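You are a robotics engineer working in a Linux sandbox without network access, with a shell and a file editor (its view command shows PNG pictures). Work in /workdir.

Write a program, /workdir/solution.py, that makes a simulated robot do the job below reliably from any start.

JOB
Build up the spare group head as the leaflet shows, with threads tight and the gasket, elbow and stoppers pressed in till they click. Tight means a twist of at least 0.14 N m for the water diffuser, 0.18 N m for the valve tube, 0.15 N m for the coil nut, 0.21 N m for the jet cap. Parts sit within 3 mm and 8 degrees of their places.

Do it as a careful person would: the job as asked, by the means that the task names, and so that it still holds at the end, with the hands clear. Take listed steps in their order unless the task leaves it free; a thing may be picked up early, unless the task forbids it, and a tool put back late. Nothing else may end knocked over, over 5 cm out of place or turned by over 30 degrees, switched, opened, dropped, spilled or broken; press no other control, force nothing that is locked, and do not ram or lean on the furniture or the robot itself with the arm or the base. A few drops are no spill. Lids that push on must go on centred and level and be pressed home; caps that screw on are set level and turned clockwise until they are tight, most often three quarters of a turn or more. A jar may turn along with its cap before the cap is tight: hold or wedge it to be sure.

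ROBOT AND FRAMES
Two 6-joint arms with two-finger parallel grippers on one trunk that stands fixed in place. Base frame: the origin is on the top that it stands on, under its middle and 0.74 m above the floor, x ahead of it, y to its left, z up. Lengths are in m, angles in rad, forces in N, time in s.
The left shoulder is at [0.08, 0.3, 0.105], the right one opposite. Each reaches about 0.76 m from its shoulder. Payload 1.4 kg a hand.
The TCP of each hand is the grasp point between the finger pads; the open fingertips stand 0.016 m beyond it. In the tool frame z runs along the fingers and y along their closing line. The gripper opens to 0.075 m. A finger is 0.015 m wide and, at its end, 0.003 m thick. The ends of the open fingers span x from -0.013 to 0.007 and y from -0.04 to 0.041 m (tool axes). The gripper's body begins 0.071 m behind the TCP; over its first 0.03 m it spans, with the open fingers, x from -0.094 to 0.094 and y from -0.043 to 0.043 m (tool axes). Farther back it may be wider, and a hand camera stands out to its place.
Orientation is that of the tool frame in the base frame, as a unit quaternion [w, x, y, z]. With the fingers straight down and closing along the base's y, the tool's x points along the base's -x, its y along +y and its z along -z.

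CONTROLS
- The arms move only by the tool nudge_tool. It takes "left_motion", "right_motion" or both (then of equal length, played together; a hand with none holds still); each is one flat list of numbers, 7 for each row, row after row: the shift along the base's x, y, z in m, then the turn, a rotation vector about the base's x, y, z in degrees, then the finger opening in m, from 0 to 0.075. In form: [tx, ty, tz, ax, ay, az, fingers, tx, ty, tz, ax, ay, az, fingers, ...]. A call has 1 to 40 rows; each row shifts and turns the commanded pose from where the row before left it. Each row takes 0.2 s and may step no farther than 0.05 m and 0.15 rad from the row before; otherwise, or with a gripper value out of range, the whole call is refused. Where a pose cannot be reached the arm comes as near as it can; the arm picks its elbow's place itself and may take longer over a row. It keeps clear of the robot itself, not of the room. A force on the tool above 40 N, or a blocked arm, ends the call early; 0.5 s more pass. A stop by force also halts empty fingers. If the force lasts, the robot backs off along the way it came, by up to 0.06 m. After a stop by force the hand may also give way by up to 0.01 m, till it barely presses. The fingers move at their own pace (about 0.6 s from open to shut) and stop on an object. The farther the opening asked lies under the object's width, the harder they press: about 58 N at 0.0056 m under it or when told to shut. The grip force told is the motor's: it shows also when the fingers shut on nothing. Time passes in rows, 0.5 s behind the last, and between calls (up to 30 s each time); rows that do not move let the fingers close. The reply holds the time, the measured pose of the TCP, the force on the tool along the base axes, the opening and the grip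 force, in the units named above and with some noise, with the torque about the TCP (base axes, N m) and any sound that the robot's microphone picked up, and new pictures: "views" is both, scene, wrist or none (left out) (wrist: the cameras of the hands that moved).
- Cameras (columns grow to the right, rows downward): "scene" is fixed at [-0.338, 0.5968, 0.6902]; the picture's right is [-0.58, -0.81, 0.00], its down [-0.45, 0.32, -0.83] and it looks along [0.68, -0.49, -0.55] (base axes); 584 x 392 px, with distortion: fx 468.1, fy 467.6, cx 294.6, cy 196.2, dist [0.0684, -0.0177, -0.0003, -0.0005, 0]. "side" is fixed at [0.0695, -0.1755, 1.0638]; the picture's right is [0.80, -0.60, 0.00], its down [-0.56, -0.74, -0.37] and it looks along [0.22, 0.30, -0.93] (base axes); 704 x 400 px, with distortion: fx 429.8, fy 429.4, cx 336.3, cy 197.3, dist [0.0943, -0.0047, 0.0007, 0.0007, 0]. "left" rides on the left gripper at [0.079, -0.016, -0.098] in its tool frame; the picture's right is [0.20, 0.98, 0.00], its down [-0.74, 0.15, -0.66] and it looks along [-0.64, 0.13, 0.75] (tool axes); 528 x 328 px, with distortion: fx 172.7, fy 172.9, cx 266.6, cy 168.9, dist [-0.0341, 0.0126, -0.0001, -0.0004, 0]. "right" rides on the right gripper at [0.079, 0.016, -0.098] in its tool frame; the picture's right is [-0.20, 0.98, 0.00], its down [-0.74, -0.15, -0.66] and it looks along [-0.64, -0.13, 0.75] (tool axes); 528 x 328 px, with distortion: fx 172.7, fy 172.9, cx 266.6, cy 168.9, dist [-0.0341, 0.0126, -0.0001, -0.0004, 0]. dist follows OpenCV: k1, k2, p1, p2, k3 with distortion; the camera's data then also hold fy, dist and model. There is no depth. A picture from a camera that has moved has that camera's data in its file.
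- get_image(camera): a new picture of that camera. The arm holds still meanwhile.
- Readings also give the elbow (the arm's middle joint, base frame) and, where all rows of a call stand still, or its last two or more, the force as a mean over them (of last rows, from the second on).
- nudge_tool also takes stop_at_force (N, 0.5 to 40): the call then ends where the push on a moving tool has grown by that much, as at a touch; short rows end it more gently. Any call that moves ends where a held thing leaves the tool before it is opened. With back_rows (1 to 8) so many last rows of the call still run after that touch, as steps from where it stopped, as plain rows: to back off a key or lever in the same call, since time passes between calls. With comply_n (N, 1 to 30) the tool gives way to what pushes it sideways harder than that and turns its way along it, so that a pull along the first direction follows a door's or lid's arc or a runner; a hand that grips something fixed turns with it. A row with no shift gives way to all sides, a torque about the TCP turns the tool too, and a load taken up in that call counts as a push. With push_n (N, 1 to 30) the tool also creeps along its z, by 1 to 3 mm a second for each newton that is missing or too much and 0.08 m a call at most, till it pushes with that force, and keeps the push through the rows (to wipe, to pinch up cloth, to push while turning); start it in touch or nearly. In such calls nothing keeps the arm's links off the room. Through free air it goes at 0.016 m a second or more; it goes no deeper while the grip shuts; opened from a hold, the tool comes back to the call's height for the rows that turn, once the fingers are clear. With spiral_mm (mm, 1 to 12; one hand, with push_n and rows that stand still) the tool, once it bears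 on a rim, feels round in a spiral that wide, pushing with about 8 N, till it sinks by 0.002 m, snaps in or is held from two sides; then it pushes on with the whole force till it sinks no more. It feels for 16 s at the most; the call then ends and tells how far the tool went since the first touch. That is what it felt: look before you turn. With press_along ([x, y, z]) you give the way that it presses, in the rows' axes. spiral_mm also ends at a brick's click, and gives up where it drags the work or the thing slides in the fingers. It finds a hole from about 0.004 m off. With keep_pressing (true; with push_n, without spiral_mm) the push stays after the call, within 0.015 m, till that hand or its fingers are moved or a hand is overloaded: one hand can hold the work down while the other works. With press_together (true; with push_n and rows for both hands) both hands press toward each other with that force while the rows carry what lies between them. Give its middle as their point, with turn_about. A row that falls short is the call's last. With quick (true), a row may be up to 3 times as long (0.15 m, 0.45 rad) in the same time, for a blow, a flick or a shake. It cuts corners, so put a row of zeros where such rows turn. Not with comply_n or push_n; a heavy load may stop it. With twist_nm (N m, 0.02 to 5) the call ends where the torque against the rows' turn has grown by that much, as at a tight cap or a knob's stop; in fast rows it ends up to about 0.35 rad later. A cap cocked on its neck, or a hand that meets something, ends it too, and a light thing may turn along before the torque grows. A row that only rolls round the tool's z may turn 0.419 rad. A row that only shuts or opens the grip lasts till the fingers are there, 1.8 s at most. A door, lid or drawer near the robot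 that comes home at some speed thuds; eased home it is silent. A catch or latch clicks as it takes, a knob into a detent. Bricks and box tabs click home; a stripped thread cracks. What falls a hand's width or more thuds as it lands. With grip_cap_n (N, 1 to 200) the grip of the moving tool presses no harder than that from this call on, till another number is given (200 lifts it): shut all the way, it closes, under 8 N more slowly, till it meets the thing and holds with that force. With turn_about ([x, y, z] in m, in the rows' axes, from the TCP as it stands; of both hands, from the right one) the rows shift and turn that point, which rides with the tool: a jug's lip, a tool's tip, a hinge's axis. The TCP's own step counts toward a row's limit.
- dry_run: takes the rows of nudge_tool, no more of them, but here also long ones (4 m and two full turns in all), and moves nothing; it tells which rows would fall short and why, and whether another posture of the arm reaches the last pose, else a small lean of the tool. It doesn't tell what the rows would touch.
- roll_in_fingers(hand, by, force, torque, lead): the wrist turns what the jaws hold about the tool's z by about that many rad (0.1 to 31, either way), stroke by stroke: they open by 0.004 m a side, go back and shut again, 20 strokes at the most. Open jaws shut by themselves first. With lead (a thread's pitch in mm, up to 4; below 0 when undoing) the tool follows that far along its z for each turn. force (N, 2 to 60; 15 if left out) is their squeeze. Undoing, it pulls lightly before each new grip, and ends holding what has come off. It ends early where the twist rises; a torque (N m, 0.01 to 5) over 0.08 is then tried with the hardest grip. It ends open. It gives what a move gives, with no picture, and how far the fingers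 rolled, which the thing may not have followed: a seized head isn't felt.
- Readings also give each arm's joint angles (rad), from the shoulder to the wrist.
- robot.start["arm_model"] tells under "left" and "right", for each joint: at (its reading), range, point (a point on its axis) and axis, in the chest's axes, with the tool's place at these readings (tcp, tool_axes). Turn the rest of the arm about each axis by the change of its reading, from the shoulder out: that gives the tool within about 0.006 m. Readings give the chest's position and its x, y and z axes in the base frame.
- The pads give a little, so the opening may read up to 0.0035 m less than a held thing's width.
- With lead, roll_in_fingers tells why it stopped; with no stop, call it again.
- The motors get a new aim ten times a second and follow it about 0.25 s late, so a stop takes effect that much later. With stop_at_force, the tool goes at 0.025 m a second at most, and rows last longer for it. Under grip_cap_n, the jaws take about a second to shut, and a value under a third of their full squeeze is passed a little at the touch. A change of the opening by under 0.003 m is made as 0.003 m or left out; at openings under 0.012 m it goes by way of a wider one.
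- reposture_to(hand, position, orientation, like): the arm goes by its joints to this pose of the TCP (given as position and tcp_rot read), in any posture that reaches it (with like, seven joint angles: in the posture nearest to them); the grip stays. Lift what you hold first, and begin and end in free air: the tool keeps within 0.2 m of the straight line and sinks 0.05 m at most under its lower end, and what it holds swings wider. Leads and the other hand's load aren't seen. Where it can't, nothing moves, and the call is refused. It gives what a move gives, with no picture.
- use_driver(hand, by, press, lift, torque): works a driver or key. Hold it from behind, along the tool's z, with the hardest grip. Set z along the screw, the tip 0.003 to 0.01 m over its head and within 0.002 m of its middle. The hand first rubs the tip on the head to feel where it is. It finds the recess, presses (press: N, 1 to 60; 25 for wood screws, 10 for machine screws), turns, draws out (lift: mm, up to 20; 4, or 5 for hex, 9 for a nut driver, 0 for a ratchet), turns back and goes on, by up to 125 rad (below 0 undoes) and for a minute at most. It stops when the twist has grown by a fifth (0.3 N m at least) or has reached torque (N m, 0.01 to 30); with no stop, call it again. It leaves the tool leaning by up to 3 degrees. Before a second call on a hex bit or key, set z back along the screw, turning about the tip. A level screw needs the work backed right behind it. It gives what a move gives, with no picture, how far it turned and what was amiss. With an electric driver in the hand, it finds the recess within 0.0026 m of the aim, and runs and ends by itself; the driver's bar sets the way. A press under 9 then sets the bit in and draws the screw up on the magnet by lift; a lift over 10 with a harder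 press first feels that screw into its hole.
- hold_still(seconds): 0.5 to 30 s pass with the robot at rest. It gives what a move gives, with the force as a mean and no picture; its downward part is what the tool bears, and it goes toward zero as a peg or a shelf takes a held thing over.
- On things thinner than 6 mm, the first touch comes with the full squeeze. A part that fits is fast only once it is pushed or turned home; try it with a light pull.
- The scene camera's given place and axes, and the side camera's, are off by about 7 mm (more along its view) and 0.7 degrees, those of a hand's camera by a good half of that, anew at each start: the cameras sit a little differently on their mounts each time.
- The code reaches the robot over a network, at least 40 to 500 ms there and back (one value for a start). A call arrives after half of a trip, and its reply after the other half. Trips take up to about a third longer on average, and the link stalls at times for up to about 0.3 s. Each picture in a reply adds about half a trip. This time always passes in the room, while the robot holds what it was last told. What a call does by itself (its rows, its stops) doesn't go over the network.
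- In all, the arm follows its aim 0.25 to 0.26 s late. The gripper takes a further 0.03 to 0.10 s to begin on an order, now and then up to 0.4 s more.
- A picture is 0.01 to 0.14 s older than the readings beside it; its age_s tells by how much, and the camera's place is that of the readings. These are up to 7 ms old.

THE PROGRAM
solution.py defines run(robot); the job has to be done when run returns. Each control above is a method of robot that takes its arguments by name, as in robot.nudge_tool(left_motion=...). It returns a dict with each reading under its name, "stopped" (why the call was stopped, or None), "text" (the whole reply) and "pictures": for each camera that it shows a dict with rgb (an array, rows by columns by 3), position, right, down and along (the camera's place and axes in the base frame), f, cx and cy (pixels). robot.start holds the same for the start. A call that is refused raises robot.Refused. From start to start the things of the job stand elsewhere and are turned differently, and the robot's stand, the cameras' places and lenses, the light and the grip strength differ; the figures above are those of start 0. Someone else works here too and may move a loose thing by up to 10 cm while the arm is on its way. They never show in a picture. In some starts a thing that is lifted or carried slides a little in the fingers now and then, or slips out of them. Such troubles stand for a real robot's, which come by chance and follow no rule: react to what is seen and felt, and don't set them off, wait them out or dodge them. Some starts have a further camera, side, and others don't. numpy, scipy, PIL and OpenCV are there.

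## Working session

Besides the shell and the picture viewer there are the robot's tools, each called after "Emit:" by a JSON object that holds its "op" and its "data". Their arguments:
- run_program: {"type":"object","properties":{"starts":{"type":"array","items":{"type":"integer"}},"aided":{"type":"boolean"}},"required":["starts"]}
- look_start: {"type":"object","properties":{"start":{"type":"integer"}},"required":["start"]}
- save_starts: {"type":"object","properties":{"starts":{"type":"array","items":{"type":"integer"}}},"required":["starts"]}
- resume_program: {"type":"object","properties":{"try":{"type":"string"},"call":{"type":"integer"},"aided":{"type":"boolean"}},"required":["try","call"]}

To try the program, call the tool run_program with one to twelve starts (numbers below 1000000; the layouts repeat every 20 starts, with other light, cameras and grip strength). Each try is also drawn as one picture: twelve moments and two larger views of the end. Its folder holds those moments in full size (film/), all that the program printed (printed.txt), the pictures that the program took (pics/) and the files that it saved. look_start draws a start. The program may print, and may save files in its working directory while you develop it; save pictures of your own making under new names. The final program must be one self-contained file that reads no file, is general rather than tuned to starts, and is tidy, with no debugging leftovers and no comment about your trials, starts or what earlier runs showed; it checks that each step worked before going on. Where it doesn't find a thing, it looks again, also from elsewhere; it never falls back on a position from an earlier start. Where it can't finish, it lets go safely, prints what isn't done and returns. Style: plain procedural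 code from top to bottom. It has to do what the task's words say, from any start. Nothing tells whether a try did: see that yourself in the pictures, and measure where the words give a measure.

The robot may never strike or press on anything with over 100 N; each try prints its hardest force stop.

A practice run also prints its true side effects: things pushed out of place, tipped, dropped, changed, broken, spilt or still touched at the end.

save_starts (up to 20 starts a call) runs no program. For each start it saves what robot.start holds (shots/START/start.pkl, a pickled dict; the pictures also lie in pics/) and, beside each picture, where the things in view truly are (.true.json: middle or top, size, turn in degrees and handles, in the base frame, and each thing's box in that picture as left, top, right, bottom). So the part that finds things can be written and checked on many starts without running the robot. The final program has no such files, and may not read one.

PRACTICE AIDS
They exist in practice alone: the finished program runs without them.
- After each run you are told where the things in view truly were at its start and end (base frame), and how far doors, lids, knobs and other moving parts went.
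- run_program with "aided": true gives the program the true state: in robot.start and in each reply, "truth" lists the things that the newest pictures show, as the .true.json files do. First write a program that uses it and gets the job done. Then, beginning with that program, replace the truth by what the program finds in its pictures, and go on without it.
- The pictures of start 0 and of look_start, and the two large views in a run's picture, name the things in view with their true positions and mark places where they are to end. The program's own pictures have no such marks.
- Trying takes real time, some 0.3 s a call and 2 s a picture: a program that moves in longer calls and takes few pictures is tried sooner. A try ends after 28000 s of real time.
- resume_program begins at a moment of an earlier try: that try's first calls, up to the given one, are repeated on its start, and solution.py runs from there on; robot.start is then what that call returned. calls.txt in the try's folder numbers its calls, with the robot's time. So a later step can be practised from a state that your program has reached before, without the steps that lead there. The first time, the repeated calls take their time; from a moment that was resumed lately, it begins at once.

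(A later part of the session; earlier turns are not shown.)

```bash
cd /workdir; cat dev/src/c_arms.py dev/src/d_pictures.py
```

```text
# ---------------------------------------------------------------- arms
# job.state holds what is learnt from the pictures, with its covariance in job.doubt. For each arm: the
# errors of the six joint readings, of the base's place and of the tool's length, and a twist of the
# camera on its mount. For the head and each tray: x, y and yaw.

JOINTS = [0, 1, 3, 4, 5, 6]
LEFT_CAMERA = frame(Rotation.from_rotvec([-34.36, -27.96, 74.70], degrees=True).as_matrix(), [79.9, -16.1, -102.4])


def new_hand(name, index):
    model, side = job.reply["arm_model"][name], 1 - 2 * index
    chest = np.array(job.reply["chest position"])
    axes = np.array(model["axis"])[JOINTS]
    tool_axes = Rotation.from_matrix(np.array(model["tool_axes"]).T).as_matrix()
    hand = SimpleNamespace(
        name=name, side=side, zero=np.array(model["at"])[JOINTS], limits=np.array(model["range"])[JOINTS],
        pivots=1000 * (np.array(model["point"])[JOINTS] + chest), axes=axes / norm(axes, axis=1)[:, None],
        home=frame(tool_axes, 1000 * (model["tcp"] + chest)),
        camera=np.diag([1, side, 1, 1]) @ LEFT_CAMERA @ np.diag([side, 1, 1, 1]),
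        errors=slice(16 * index, 16 * index + 10), mount=slice(16 * index + 10, 16 * index + 16), held=None)
    hand.base = hand.pivots[0, :2]
    centre = hand.pivots[5] + hand.axes[5] * ((hand.pivots[4] - hand.pivots[5]) @ hand.axes[5])
    hand.wrist = moved(inv(hand.home), centre)
    hand.links = norm(np.diff([*hand.pivots[1:4], centre], axis=0), axis=1)
    hand.shape_at_zero = arm_shape(hand, hand.home[None])[0][0]
    hand.aim, hand.width = read_pose(hand), opening(hand)
    return hand


def read_pose(hand):
    turn = Rotation.from_quat(np.roll(job.reply[hand.name + "_tcp_rot"], -1))
    return frame(turn.as_matrix(), 1000 * np.array(job.reply[hand.name + "_position"]))


def read_angles(hand):
    return np.array(job.reply[hand.name + "_joint angles"])[JOINTS]


def opening(hand):
    return 1000 * job.reply[hand.name + "_width"]


def force(hand):
    return np.array(job.reply[hand.name + "_wrist_force"])


def chain(hand, angles):
    """The tool's pose at these joint angles, and each joint's twist."""
    pose, pivots, axes = np.eye(4), [], []
    for pivot, axis, angle in zip(hand.pivots, hand.axes, angles - hand.zero):
        pivots.append(moved(pose, pivot))
        axes.append(pose[:3, :3] @ axis)
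        turn = rotation(axis * angle)
        pose = pose @ frame(turn, pivot - turn @ pivot)
    return pose @ hand.home, np.c_[np.cross(pivots, axes), axes].T


def arm_shape(hand, poses):
    """For tool poses: the six joints' angles in the arm's own terms, and the places of the wrist's two motors."""
    tool_x, tool_z = poses[:, :3, 0], poses[:, :3, 2]
    centre = poses[:, :3, :3] @ hand.wrist + poses[:, :3, 3]
    swing = np.arctan2(centre[:, 1] - hand.base[1], centre[:, 0] - hand.base[0])
    out, up = np.c_[np.cos(swing), np.sin(swing), 0 * swing], np.array([0, 0, 1])
    pitch = np.arctan2((tool_z * out).sum(1), -tool_z[:, 2])
    bend = np.arcsin(np.clip((tool_z * np.cross(up, out)).sum(1), -1, 1))
    ahead = out * np.cos(pitch)[:, None] + up * np.sin(pitch)[:, None]
    roll = np.arctan2((np.cross(ahead, -tool_x) * tool_z).sum(1), -(ahead * tool_x).sum(1))
    elbow_end = centre + hand.links[2] * (up * np.cos(pitch)[:, None] - out * np.sin(pitch)[:, None])
    reach = ((elbow_end - [*hand.base, 0]) * out).sum(1) - norm(hand.pivots[1, :2] - hand.base)
    rise = elbow_end[:, 2] - hand.pivots[1, 2]
    upper, fore, chord = hand.links[0], hand.links[1], np.hypot(reach, rise)
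    lift = np.arctan2(rise, reach) + np.arccos(np.clip((upper ** 2 + chord ** 2 - fore ** 2) / (2 * upper * chord), -1, 1))
    fold = np.arccos(np.clip((chord ** 2 - upper ** 2 - fore ** 2) / (2 * upper * fore), -1, 1))
    angles = np.c_[swing * hand.axes[0, 2], -lift, fold, lift - fold - pitch, bend * hand.axes[4, 0],
                   -roll * hand.axes[5, 2]]
    return angles, np.stack([elbow_end, centre + 40 * ahead], 1)


def solve_arm(hand, goals):
    """The joint readings at which the tool truly has these poses."""
    errors = job.state[hand.errors]
    angles = arm_shape(hand, at(*-errors[6:9]) @ np.reshape(goals, (-1, 4, 4)) @ at(z=-errors[9]))[0]
    return angles - hand.shape_at_zero + hand.zero - errors[:6]


def reach_margin(hand, goals):
    """How many degrees the tightest joint stays from its limit."""
    angles = solve_arm(hand, goals)
    return np.degrees(np.minimum(angles - hand.limits[:, 0], hand.limits[:, 1] - angles).min(1))


def true_pose(hand, pose, angles):
    errors = job.state[hand.errors]
    bent = chain(hand, angles + errors[:6])[0] @ inv(chain(hand, angles)[0])
    return at(*errors[6:9]) @ bent @ pose @ at(z=errors[9])


def where(hand):
    return true_pose(hand, read_pose(hand), read_angles(hand))


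def as_read(hand, goal):
    """What the readings will say when the tool truly has this pose."""
    errors, angles = job.state[hand.errors], solve_arm(hand, goal)[0]
    bent = chain(hand, angles + errors[:6])[0] @ inv(chain(hand, angles)[0])
    return inv(bent) @ at(*-errors[6:9]) @ goal @ at(z=-errors[9])


# ---------------------------------------------------------------- motion

def command(control, **arguments):
    reply = getattr(job.robot, control)(**arguments)
    job.reply = {**job.reply, **reply}
    return reply


def steps(hand, start, goal, pace, roll=8):
    """Poses along a straight line; the wrist rolls the way that its joint allows."""
    radials = [bearing(pose[:2, 3] - hand.base) for pose in (start, goal)]
    first, last = (radial + wrap(yaw_of(pose) - radial) for radial, pose in zip(radials, (start, goal)))
    level = at(yaw=-first) @ start
    tilt = untwist(inv(level) @ at(yaw=-last) @ goal) * [0, 0, 0, 1, 1, 1]
    shift = goal[:3, 3] - start[:3, 3]
    if norm(shift) > 4 or norm(tilt) > 0.05 or tilt_of(start) < 174:
        roll = min(8, pace / 2)
    count = int(max(norm(shift) / pace, (abs(last - first) + np.degrees(norm(tilt))) / roll)) + 1
    return [frame((at(yaw=first + share * (last - first)) @ level @ twist(share * tilt))[:3, :3],
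                  start[:3, 3] + share * shift) for share in np.arange(1, count + 1) / count]


def play(hand, poses, width=None, rest=0, **options):
    """Leads the commanded pose through these poses, given as they will be read."""
    hand.width = hand.width if width is None else float(np.clip(width, 0, 75))
    poses = list(poses) + [poses[-1] if poses else hand.aim] * rest
    views = options.pop("views", "none")
    for first in range(0, len(poses), 40):
        rows = []
        for pose in poses[first:first + 40]:
            turn = untwist(pose @ inv(hand.aim))[3:]
            rows += [*(pose[:3, 3] - hand.aim[:3, 3]) / 1000, *np.degrees(turn), hand.width / 1000]
            hand.aim = pose
        reply = command("nudge_tool", views=views if first + 40 >= len(poses) else "none",
                        **{hand.name + "_motion": [float(number) for number in rows]}, **options)
        if reply["stopped"] or "out of reach" in reply["text"] or "push_n" in options:
            hand.aim = read_pose(hand)
            if not {"push_n", "stop_at_force", "twist_nm"} & set(options):
                raise Trouble(reply["stopped"] or "the %s arm fell short" % hand.name)
            break
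    return reply


def move(hand, *goals, pace=30, roll=8, **options):
    """Goes through these true poses in straight lines."""
    poses = [hand.aim]
    for goal in goals:
        poses += steps(hand, poses[-1], as_read(hand, goal), pace, roll)
    return play(hand, poses[1:], **options)


def correct(hand, goal, pace=10, **options):
    """Shifts the command by what the tool still lacks of the goal."""
    now, goal = read_pose(hand), as_read(hand, goal)
    aim = frame(goal[:3, :3] @ now[:3, :3].T @ hand.aim[:3, :3], hand.aim[:3, 3] + goal[:3, 3] - now[:3, 3])
    return play(hand, steps(hand, hand.aim, aim, pace), **options)


def settle(hand, goal, within=0.5, tries=4):
    for _ in range(tries):
        miss = untwist(inv(where(hand)) @ goal)
        if norm(miss[:3]) < within and np.degrees(norm(miss[3:])) < 2 * within:
            break
        correct(hand, goal)


def raised(pose, by):
    return at(z=by) @ pose


# ---------------------------------------------------------------- pictures

def new_view(hand, reply):
    picture = reply["pictures"][hand.name]
    view = SimpleNamespace(
        hand=hand, pose=read_pose(hand), angles=read_angles(hand), width=opening(hand),
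        focal=np.array([picture["f"], picture["fy"]]), centre=np.array([picture["cx"], picture["cy"]]),
        lens=np.array(picture["dist"]), image=(255 * (picture["rgb"] / 255) ** 0.7).astype("f4"), blockers=[])
    view.grain = grain_of(view.image)
    aim_view(view)
    return view


def aim_view(view):
    """Places the picture's camera by the present calibration, and masks the gripper out."""
    hand = view.hand
    view.mount = hand.camera @ twist(job.state[hand.mount])
    view.tool = true_pose(hand, view.pose, view.angles)
    view.camera = view.tool @ view.mount
    mask = np.zeros(view.image.shape[:2], "u1")
    hulls = [np.add(hull, [0, view.width / 2, 0]) * [1, side, 1] for hull in FINGER_HULLS for side in (1, -1)]
    for hull in hulls + [GRIPPER_HULL]:
        corners = pixels(view, moved(inv(view.mount), hull))
        cv2.fillConvexPoly(mask, cv2.convexHull(np.round(corners).astype("i4")), 1)
    mask[:2], mask[-2:], mask[:, :2], mask[:, -2:] = 1, 1, 1, 1
    view.free = cv2.dilate(mask, np.ones((3, 3), "u1")) == 0


def look(hand, *goals, **options):
    return new_view(hand, move(hand, *goals, rest=2, views="wrist", **options))


def grain_of(image):
    """A map of the picture's edges: the direction doubled as a complex number, the size up to one."""
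    smooth = cv2.GaussianBlur(image, (0, 0), 0.6)
    across, down = (cv2.Scharr(smooth, cv2.CV_32F, k, 1 - k, scale=1 / 32) for k in (1, 0))
    energy = (across ** 2 + down ** 2).sum(2)
    floor = 9 + 3 * np.median(energy)
    return ((across + 1j * down) ** 2).sum(2) / (cv2.dilate(energy, np.ones((3, 3))) + floor)


def pixels(view, points):
    """Where points, given in the camera's frame, show in the picture."""
    depth = np.maximum(points[..., 2], 1e-3)
    x, y = points[..., 0] / depth, points[..., 1] / depth
    square = np.minimum(x * x + y * y, 6)
    k1, k2, p1, p2, k3 = view.lens
    gain = 1 + square * (k1 + square * (k2 + square * k3))
    bent = np.stack([x * gain + 2 * p1 * x * y + p2 * (square + 2 * x * x),
                     y * gain + p1 * (square + 2 * y * y) + 2 * p2 * x * y], -1)
    return np.clip(bent * view.focal + view.centre, -3000, 3000)


def project(view, points):
    return pixels(view, moved(inv(view.camera), points))


def sample(image, spots, how=cv2.INTER_LINEAR):
    flat = np.asarray(spots, "f4").reshape(-1, 2)
    rows = np.resize(flat, (len(flat) // 1024 + 1, 1024, 2))
    found = cv2.remap(image, rows, None, how, borderMode=cv2.BORDER_REPLICATE)
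    return found.reshape(-1, *image.shape[2:])[:len(flat)].reshape(*spots.shape[:-1], *image.shape[2:])


def nearest(image, spots):
    index = np.clip(spots + 0.5, 0, np.array(image.shape[1::-1]) - 1).astype(int)
    return image[index[..., 1], index[..., 0]]


def outline(view, shape, pose, spacing=2):
    """The shape's edges that the camera can see, as points and directions in the shape's frame."""
    eye = (inv(pose) @ view.camera)[:3, 3]
    step = max(0.8, spacing * norm(eye) / view.focal[0])
    edges = np.vstack([piece for solid in shape for piece in solid_edges(solid, eye, step)])
    edges = edges[~hidden(shape, eye, edges[:, :3])]
    for other, other_pose in view.blockers:
        if other is not shape:
            into = inv(other_pose) @ pose
            edges = edges[~hidden(other, moved(into, eye), moved(into, edges[:, :3]), 1)]
    return edges


def trace(view, edges, into_camera):
    """The edge points' pixels and their normals in the picture."""
    points = edges[:, :3] @ np.swapaxes(into_camera[..., :3, :3], -1, -2) + into_camera[..., None, :3, 3]
    spots = pixels(view, points)
    along = pixels(view, points + 0.2 * edges[:, 3:] @ np.swapaxes(into_camera[..., :3, :3], -1, -2)) - spots
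    along /= norm(along, axis=-1, keepdims=True) + 1e-9
    return points, spots, along[..., ::-1] * [-1, 1]


def agreement(view, edges, into_camera, free):
    """For each pose, how well the picture's edges agree with these, summed, and how many are in view."""
    _, spots, normals = trace(view, edges, into_camera)
    seen = nearest(free, spots)
    grain = sample(view.grain.view("f4").reshape(*free.shape, 2), spots)
    doubled = normals[..., 0] ** 2 - normals[..., 1] ** 2, 2 * normals[..., 0] * normals[..., 1]
    return (seen * (grain[..., 0] * doubled[0] + grain[..., 1] * doubled[1])).sum(-1), seen.sum(-1)


def edge_equations(view, edges, into_camera, reach, free):
    """Normal equations for a twist of the shape that lays its edges on the nearest ones in the picture."""
    points, spots, normals = trace(view, edges, into_camera)
    seen = nearest(free, spots)
    edges, points, spots, normals = edges[seen], points[seen], spots[seen], normals[seen]
    if len(edges) < 3:
        return np.zeros((6, 6)), np.zeros(6)
    offsets = np.arange(-reach - 1, reach + 1.1, 0.5)
    across = spots[:, None] + normals[:, None] * offsets[:, None]
    profile = sum(sample(view.image, across + k * normals[:, None, ::-1] * [-1, 1], cv2.INTER_CUBIC)
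                  for k in (-0.7, 0, 0.7)) / 3
    slope = norm(profile[:, 2:] - profile[:, :-2], axis=2)
    before, here, after, offsets = slope[:, :-2], slope[:, 1:-1], slope[:, 2:], offsets[2:-2]
    merit = (here > before) * (here >= after) * np.minimum(here, 60) ** 0.5 * np.exp(-(offsets / reach) ** 2)
    best = np.arange(len(edges)), merit.argmax(1)
    bend = np.minimum(before[best] - 2 * here[best] + after[best], -1e-6)
    miss = offsets[best[1]] + np.clip(0.25 * (before[best] - after[best]) / bend, -0.5, 0.5)
    weight = (merit[best] > 0) * np.clip((here[best] - 3) / 20, 0, 1) / (1 + (4 * miss / reach) ** 2) / 0.7 ** 2
    pull = np.stack([((pixels(view, points + 0.1 * axis) - spots) * normals).sum(1) / 0.1
                     for axis in into_camera[:3, :3].T], 1)
    slopes = np.c_[pull, np.cross(edges[:, :3], pull)]
    return slopes.T @ (slopes * weight[:, None]), slopes.T @ (weight * miss)


def fit(views, shape, guess, doubt, reaches=(3, 2, 2, 1.5, 1.5), start=None):
    """Lays a shape on the pictures. Returns its pose, the covariance and how well the edges agree."""
    pose, belief = guess if start is None else start, inv(doubt)
    for reach in reaches:
        square, pull = belief.copy(), -belief @ untwist(inv(guess) @ pose)
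        for view in views:
            more = edge_equations(view, outline(view, shape, pose), inv(view.camera) @ pose, reach, view.free)
            square, pull = square + more[0], pull + more[1]
        pose = pose @ twist(np.linalg.solve(square, pull))
    total, count = scores(views, shape, pose, [pose])
    return SimpleNamespace(pose=pose, doubt=inv(square), total=total[0], count=count[0],
                           match=total[0] / (count[0] + 10))


def scores(views, shape, typical, poses, spacing=2):
    """The agreement and the count of edge points for many poses that look much like the typical one."""
    total, count = np.zeros(len(poses)), np.zeros(len(poses))
    for view in views:
        edges = outline(view, shape, typical, spacing)
        for first in range(0, len(poses) * (len(edges) > 0), 500):
            more = agreement(view, edges, inv(view.camera) @ np.array(poses[first:first + 500]), view.free)
            total[first:first + 500] += more[0]
            count[first:first + 500] += more[1]
    return total, count


def seek(views, shape, guess, xs, ys, yaws=(0,), zs=(0,), spacing=2):
    """The best of a grid of poses around the guess."""
    poses = [guess @ at(*offset) for offset in grid(xs, ys, zs, yaws)]
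    total, count = scores(views, shape, guess, poses, spacing)
    return poses[np.argmax(total / np.sqrt(count + 10))]


def span(half, step):
    return step * np.arange(-round(half / step), round(half / step) + 1)


# ---------------------------------------------------------------- calibration

BODIES = {"head": slice(32, 35), "left tray": slice(35, 38), "right tray": slice(38, 41)}


def start_calibration():
    arm = np.r_[np.radians([1, 1, 1, 1.5, 1.5, 2]), 1.5, 1.5, 2.5, 3, 2.7, 2.7, 4.5, np.radians([0.3] * 3)]
    job.state, job.doubt = np.zeros(41), np.diag(np.r_[arm, arm, np.ones(9)] ** 2)


def body_pose(body):
    x, y, yaw = job.state[BODIES[body]]
    return at(x, y, 0, np.degrees(yaw))


def put_body(body, pose, sigma, angle):
    """Sets a body's place afresh, with this doubt in mm and degrees."""
    rows = BODIES[body]
    job.state[rows] = *pose[:2, 3], np.radians(yaw_of(pose))
    job.doubt[rows], job.doubt[:, rows] = 0, 0
    job.doubt[rows, rows] = np.diag([sigma, sigma, np.radians(angle)]) ** 2


def learn(slopes, prior, change, posterior):
    """Takes a fitted twist, whose prior was that of the state plus noise, into the state."""
    gain = job.doubt @ slopes.T @ inv(prior)
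    job.state = job.state + gain @ change
    job.doubt = job.doubt - gain @ (prior - posterior) @ gain.T


def finger_edges(hand, width):
    pieces = []
    for side in (1, -1):
        for start, end in FINGER_EDGES[:2 if side == -hand.side and width < 70 else 3]:
            edges = line(np.add(start, [0, width / 2, 0]), np.add(end, [0, width / 2, 0]), 2.5)
            pieces.append(edges * [1, side, 1, 1, side, 1])
    return np.vstack(pieces)


def calibrate_mount(hand, views):
    """Finds where the camera sits on the gripper, from the outline of the fingers."""
    everywhere = np.ones_like(views[0].free)
    mounts = np.array([hand.camera @ at(*offset) for offset in grid(span(9, 1), span(9, 1), span(14, 2))])
    merit = sum(agreement(view, finger_edges(hand, view.width)[::3], inv(mounts), everywhere)[0] for view in views)
    mount, belief = mounts[merit.argmax()], inv(spread(2.7, 2.7, 4.5, 0.3, 0.3, 0.3))
    for reach in (3, 2, 2, 1.5, 1.5, 1.5):
        square, pull, across = belief.copy(), -belief @ untwist(inv(hand.camera) @ mount), -carry_twist(mount)
        for view in views:
            more = edge_equations(view, finger_edges(hand, view.width), inv(mount), reach, everywhere)
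            square += across.T @ more[0] @ across * 2 / len(views)
            pull += across.T @ more[1] * 2 / len(views)
        mount = mount @ twist(np.linalg.solve(square, pull))
    job.state[hand.mount] = untwist(inv(hand.camera) @ mount)
    job.doubt[hand.mount, hand.mount] = inv(square) + spread(0.2, 0.2, 0.3, 0.02, 0.02, 0.02)


def body_doubt(view, body):
    """How the body's pose, as it appears in the picture, depends on the state, and its covariance."""
    hand, into = view.hand, inv(body_pose(body))
    slopes = np.zeros((6, len(job.state)))
    joints = chain(hand, view.angles + job.state[hand.errors][:6])[1]
    slopes[:, hand.errors] = -carry_twist(into) @ np.c_[joints, np.eye(6, 3), np.r_[view.tool[:3, 2], 0, 0, 0]]
    slopes[:, hand.mount] = -carry_twist(into @ view.camera)
    slopes[:2, BODIES[body]], slopes[5, BODIES[body]] = into[:2, :3] * [1, 1, 0], [0, 0, 1]
    noise = carry_twist(into @ view.tool)
    return slopes, slopes @ job.doubt @ slopes.T + noise @ spread(0.6, 0.6, 0.6, 0.27, 0.27, 0.22) @ noise.T


def observe(view, body, shape, reaches=(3, 2, 2, 1.5, 1.5), start=None, least=0.3):
    """Fits a body in one picture and learns from it. Returns its pose as the camera sees it, or None."""
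    aim_view(view)
    slopes, prior = body_doubt(view, body)
    found = fit([view], shape, body_pose(body), prior, reaches, start)
    change = untwist(inv(body_pose(body)) @ found.pose)
    if found.match < least or change @ inv(prior) @ change > 40:
        return None
    seen = inv(view.camera) @ found.pose
    learn(slopes, prior, change, found.doubt)
    aim_view(view)
    return view.camera @ seen
```

```bash
cd /workdir; cat dev/src/e_room.py dev/src/f_survey.py
```

```text
# ---------------------------------------------------------------- the room
# Obstacles are kept as a map of heights. job.ground holds the furniture; the head, the trays and the parts are
# drawn on it, and the map is widened by three margins: for the fingertips, the fingers and the rest of the hand.

CELL, CORNER, CELLS = 2, np.array([-200, -800]), (800, 420)
MARGINS = np.array([2, 5, 11])


def cells(points):
    return (np.asarray(points)[..., :2] - CORNER) / CELL


def rim_points(solid):
    corners = circle(solid.middle, solid.radius, 0, 5)[:, :2] if solid.corners is None else solid.corners
    return np.array([[*corner, z] for corner in corners for z in (solid.low, solid.high)])


def map_room(*without):
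    """Draws the map afresh, without these parts."""
    heights = np.zeros(CELLS, "f4")
    for body in ("left tray", "right tray"):
        rim = np.round(cells(moved(body_pose(body), rim_points(TRAY[0])[::2]))).astype("i4")
        cv2.fillConvexPoly(heights, rim, FLOOR)
        cv2.polylines(heights, [rim], True, TRAY[0].high, 2)
    things = [(HEAD, body_pose("head")), (ROBOT, at())]
    things += [(SHAPES[part.name], part.pose) for part in job.parts + job.stands
               if part.pose is not None and not any(part is other for other in without)]
    solids = [moved(pose, rim_points(solid)) for shape, pose in things for solid in shape]
    for points in sorted(solids, key=lambda points: points[:, 2].max()):
        cv2.fillConvexPoly(heights, cv2.convexHull(np.round(cells(points)).astype("i4")), points[:, 2].max())
    heights = np.maximum(heights, job.ground)
    job.heights = np.array([cv2.dilate(heights, cv2.getStructuringElement(cv2.MORPH_ELLIPSE, (size, size)))
                            for size in 2 * (MARGINS // CELL) + 1]) + (MARGINS[:, None, None] - 2)


def hand_points(hand, width):
    """Points all over the hand, in the tool's frame, each with the number of its margin."""
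    points = []
    for z in (16, 12, 8, 2, -4, -12, -20, -30, -40, -50, -62):
        front = np.interp(z, [-66, -36, 7], [-92, -47, -7.5])
        thick = np.interp(z, [-62, -16, 16], [27, 7.6, 3.3])
        points += [[x, side * (width / 2 + y), z, z < -4] for side in (1, -1)
                   for x in np.linspace(front, 7.5, 3 - int(front) // 20)
                   for y in (0, np.interp(x, [front, max(front + 1, -8)], [3 + max(0, -z - 40), thick]))]
    body = grid(np.linspace(-94, 10, 6), np.linspace(-1, 1, 5) * max(43, width / 2 + 28), [-68, -104], [2])
    camera = grid([60, 80, 100], np.array([-23, 0, 23]) - 16 * hand.side, [-88, -128], [2])
    return np.vstack([points, body, camera])


def clearance(hand, poses, width, least_margin=0, load=None):
    """How high the hand, the wrist and the load stay above the map in each of these poses."""
    points = hand_points(hand, width)
    if load is not None:
        points = np.vstack([points, np.c_[load, np.zeros(len(load))]])
    motors = (arm_shape(hand, poses)[1][:, :, None] + 38 * np.vstack([np.eye(3)[:2], -np.eye(3)]))
    places = np.hstack([points[:, :3] @ np.swapaxes(poses[:, :3, :3], 1, 2) + poses[:, None, :3, 3],
                        motors.reshape(len(poses), -1, 3)])
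    margin = np.r_[np.maximum(points[:, 3], least_margin), [2] * 10].astype(int)
    index = np.clip(cells(places) + 0.5, 0, np.array(CELLS[::-1]) - 1).astype(int)
    return (places[..., 2] - job.heights[margin, index[..., 1], index[..., 0]]).min(1)


def load_points(hand):
    if hand.held is not None:
        return moved(hand.held.grip, np.vstack([rim_points(solid) for solid in SHAPES[hand.held.name]]))


def polar(hand, radius, swing, z, lean):
    return posture([*hand.base + radius * rotation([0, 0, np.radians(swing)])[:2, 0], z], swing, lean)


def route(hand, goal, width):
    """The shortest way to the goal that keeps well clear of everything, over two stops at the most."""
    start, load = where(hand), load_points(hand)
    stops = [raised(end, by) for end in (start, goal) for by in (25, 50, 80, 120)]
    stops += [polar(hand, radius, hand.side * swing, z, lean) for swing in range(-80, 61, 20)
              for radius, z, lean in ((200, 130, 0), (280, 120, 10), (360, 110, 15), (440, 110, 20), (520, 110, 30),
                                      (240, 190, 20), (320, 180, 25), (400, 180, 25), (480, 170, 30))]
    stops = [start, goal] + [stop for stop in stops if reach_margin(hand, stop)[0] > 2]
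    room = clearance(hand, np.array(stops), width, 2, load)
    known = {}

    def passable(first, second):
        if first != second and (first, second) not in known:
            poses = np.array(steps(hand, stops[first], stops[second], 8))
            ends = [room[end] if end < 2 else 0 for end in (first, second)]
            near = [norm(poses[:, :2, 3] - stops[end][:2, 3], axis=1) < 6 for end in (first, second)]
            least = np.minimum(0, np.minimum(ends[0] * near[0], ends[1] * near[1]) - 3 * (near[0] | near[1]))
            known[first, second] = (reach_margin(hand, poses).min() > 0.5
                                    and (clearance(hand, poses, width, 2, load) >= least).all())
        return first == second or known[first, second]

    places = np.array([[*stop[:3, 3], *60 * stop[:2, 0]] for stop in stops])
    apart = norm(places[:, None] - places, axis=2) + 30 * (1 - np.eye(len(stops)))
    for pair in np.argsort(apart[0][:, None] + apart + apart[1], axis=None):
        first, second = divmod(pair, len(stops))
        if passable(0, first) and passable(second, 1) and passable(first, second):
            return [stops[stop] for stop in dict.fromkeys([first, second, 1]) if stop]
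    raise Trouble("no clear way for the %s arm" % hand.name)


def travel(hand, goal, width=None, **options):
    map_room(hand.held)
    hand.aim = read_pose(hand)
    widest = opening(hand) if width is None else max(width, opening(hand))
    stops = route(hand, goal, widest)
    return move(hand, *[stop for stop in stops[:-1] for _ in range(2)], goal, width=width, **options)


def strain(hand, poses, width, rise):
    """How awkward each tool pose is, with the way down to it from this height; inf where it is impossible."""
    cost = np.zeros(len(poses))
    for height in np.linspace(0, rise, 2 + int(rise / 20)):
        lifted = at(z=height) @ poses
        margin, room = reach_margin(hand, lifted), clearance(hand, lifted, width)
        spare = clearance(hand, at(z=8) @ lifted, width + 6, 1)
        cost = np.maximum(cost, np.where((margin > 1.5) & (room > 0), 0, np.inf)
                          + np.maximum(7 - margin, 0) + np.clip(5 - spare, 0, 20) / 3)
    angles = np.degrees(arm_shape(hand, poses)[0])
    return cost + np.abs(angles[:, 4]) / 15 + (angles[:, 5] / 60) ** 2


# ---------------------------------------------------------------- finding the head and the trays

# Where the left hand looks from: x, y, z, heading, lean, opening. The right hand does the mirror image.
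LOOKOUTS = [(300, 300, 140, 0, 0, 75), (270, 460, 150, 0, 0, 75), (250, 480, 150, 70, 0, 75), (245, 330, 140, 20, 0, 30),
            (300, 360, 130, -85, 0, 75), (290, 170, 130, -100, 0, 75), (270, 140, 140, 0, 0, 75),
            (230, 100, 110, -40, 25, 30), (200, 100, 130, 20, 0, 75), (290, 260, 160, 40, 15, 75)]


def chroma(colours):
    """Green against red and blue against green, whatever the brightness."""
    return np.diff(np.log(colours + 8), axis=-1)


def map_points(z, every=2):
    rows, columns = np.mgrid[:CELLS[0]:every, :CELLS[1]:every]
    return np.dstack([CORNER[0] + CELL * columns, CORNER[1] + CELL * rows, z + 0 * rows])


def glimpse(view, points, farthest=520):
    """The picture's colours at these points, and how much each counts."""
    ahead = moved(inv(view.camera), points)
    spots = pixels(view, ahead)
    distance = norm(ahead, axis=-1)
    weight = nearest(view.free, spots) * (ahead[..., 2] > 0.4 * distance) * (distance < farthest) * (250 / distance) ** 3
    return sample(cv2.GaussianBlur(view.image, (0, 0), 0.8), spots), weight


def learn_tint(hand, views):
    """Notes the table's colour, which is the greenest around, as this hand's camera shows it."""
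    points = grid(np.arange(120, 380, 8), np.arange(-500, 500, 8), [0])
    tints = np.vstack([chroma(colours[weight > 0]) for colours, weight in (glimpse(view, points) for view in views)])
    green = tints[:, 0] - tints[:, 1]
    hand.tint = np.median(tints[green > np.percentile(green, 70)], axis=0)
    for _ in range(3):
        hand.tint = np.median(tints[norm(tints - hand.tint, axis=1) < 0.06], axis=0)


def table_and_blue(view, points):
    """Whether the points look like the table, whether like the trays and the head's plate, and their weights."""
    colours, weight = glimpse(view, points)
    tint = chroma(colours) - view.hand.tint
    return norm(tint, axis=-1) < 0.075, (tint[..., 1] > 0.11) & (tint[..., 0] > -0.17), weight


def colour_maps(views):
    total = np.zeros((3, *map_points(0).shape[:2]), "f4")
    for view in views:
        table, blue, weight = table_and_blue(view, map_points(4))
        total += weight * np.array([table, blue, 1 + 0 * weight])
    return total[:2] / (total[2] + 0.05), total[2] / (total[2] + 0.05)


def best_rectangle(inside, around, halves, allowed):
    """The pose of the rectangle that is best filled by one map and framed by the other."""
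    offsets = 2 * CELL * np.dstack(np.mgrid[-42:43, -42:43][::-1])
    best = -np.inf, None
    for yaw in range(-90, 90, 4):
        beyond = (np.abs(offsets @ at(yaw=yaw)[:2, :2]) - halves).max(2)
        kernels = [mask / mask.sum() for mask in (beyond < 0, (beyond > 0) & (beyond < 20))]
        merit = allowed * (cv2.filter2D(inside, -1, kernels[0]) + cv2.filter2D(around, -1, kernels[1]) / 2)
        cell = np.unravel_index(merit.argmax(), merit.shape)
        best = max(best, (merit[cell], at(*map_points(0)[cell], yaw)), key=lambda choice: choice[0])
    return best[1]


def body_shape(body):
    return built() if body == "head" else TRAY


def in_sight(view, body):
    """How much of the body the picture shows, weighted by how near it is."""
    corners = body_shape(body)[0].corners
    points = grid(*np.linspace(corners.min(0), corners.max(0), 9).T, [10])
    return np.minimum(glimpse(view, moved(body_pose(body), points))[1], 1).mean()


def catch(view, body):
    """Searches a picture for a body as widely as the doubt about it asks. Returns the fit."""
    aim_view(view)
    shape, guess, prior = body_shape(body), body_pose(body), body_doubt(view, body)[1]
    poses = guess[None]
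    for share in (1, 0.5, 0.25):
        draws = np.random.default_rng(0).multivariate_normal(np.zeros(6), prior * share ** 2, 900 // len(poses))
        poses = np.vstack([poses, [pose @ twist(draw) for pose in poses for draw in draws]])
        total, count = scores([view], shape, guess, poses, 6)
        poses = poses[np.argsort(-total / np.sqrt(count + 10))[:6]]
    fits = [fit([view], shape, guess, prior, (6, 4, 3, 2, 2), pose) for pose in (guess, *poses[:3])]
    return max(fits, key=lambda found: found.total)


def likeness(views, body, pose):
    put_body(body, pose, 10, 4)
    return sum(catch(view, body).total for view in sorted(views, key=lambda view: -in_sight(view, body))[:3])


def take_in(views, bodies, least):
    """Learns from each picture that shows these bodies well, those that leave the least doubt first."""
    pairs = [(view, body) for view in views for body in bodies if in_sight(view, body) > 0.15]
    seen = set()
    while pairs:
        merits = [in_sight(view, body) / np.trace(body_doubt(view, body)[1][:3, :3]) ** 0.25 for view, body in pairs]
        view, body = pairs.pop(np.argmax(merits))
        found = catch(view, body)
        ok = observe(view, body, body_shape(body), start=found.pose, least=least) is not None
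        VERBOSE(view, body, found, ok)
        if ok:
            seen.add(body)
            for other in views:
                other.tool = true_pose(other.hand, other.pose, other.angles)
                other.camera = other.tool @ other.mount
    return seen


def find_bodies(views, bodies):
    """Finds these bodies afresh: roughly by their colours, then exactly by their edges."""
    (table, blue), known = colour_maps(views)
    points, filled = map_points(0), known - table + blue / 2
    near = (points[..., 0] > 150) & (points[..., 0] < 420)
    for body, side in (("left tray", 1), ("right tray", -1), ("head", 0)):
        if body in bodies:
            allowed = near & (side * points[..., 1] > 60 if side else np.abs(points[..., 1]) < 300)
            rough = best_rectangle(blue if side else filled, table, body_shape(body)[0].corners.max(0), allowed)
            ways = [rough, rough @ at(yaw=90 if side else 180)]
            put_body(body, max(ways, key=lambda pose: likeness(views, body, pose)), 10, 4)
        filled[(np.abs(moved(inv(body_pose(body)), points)[..., :2]) < TRAY[0].corners.max(0)).all(2)] = 0
    return take_in(views, bodies, 0.3)
```

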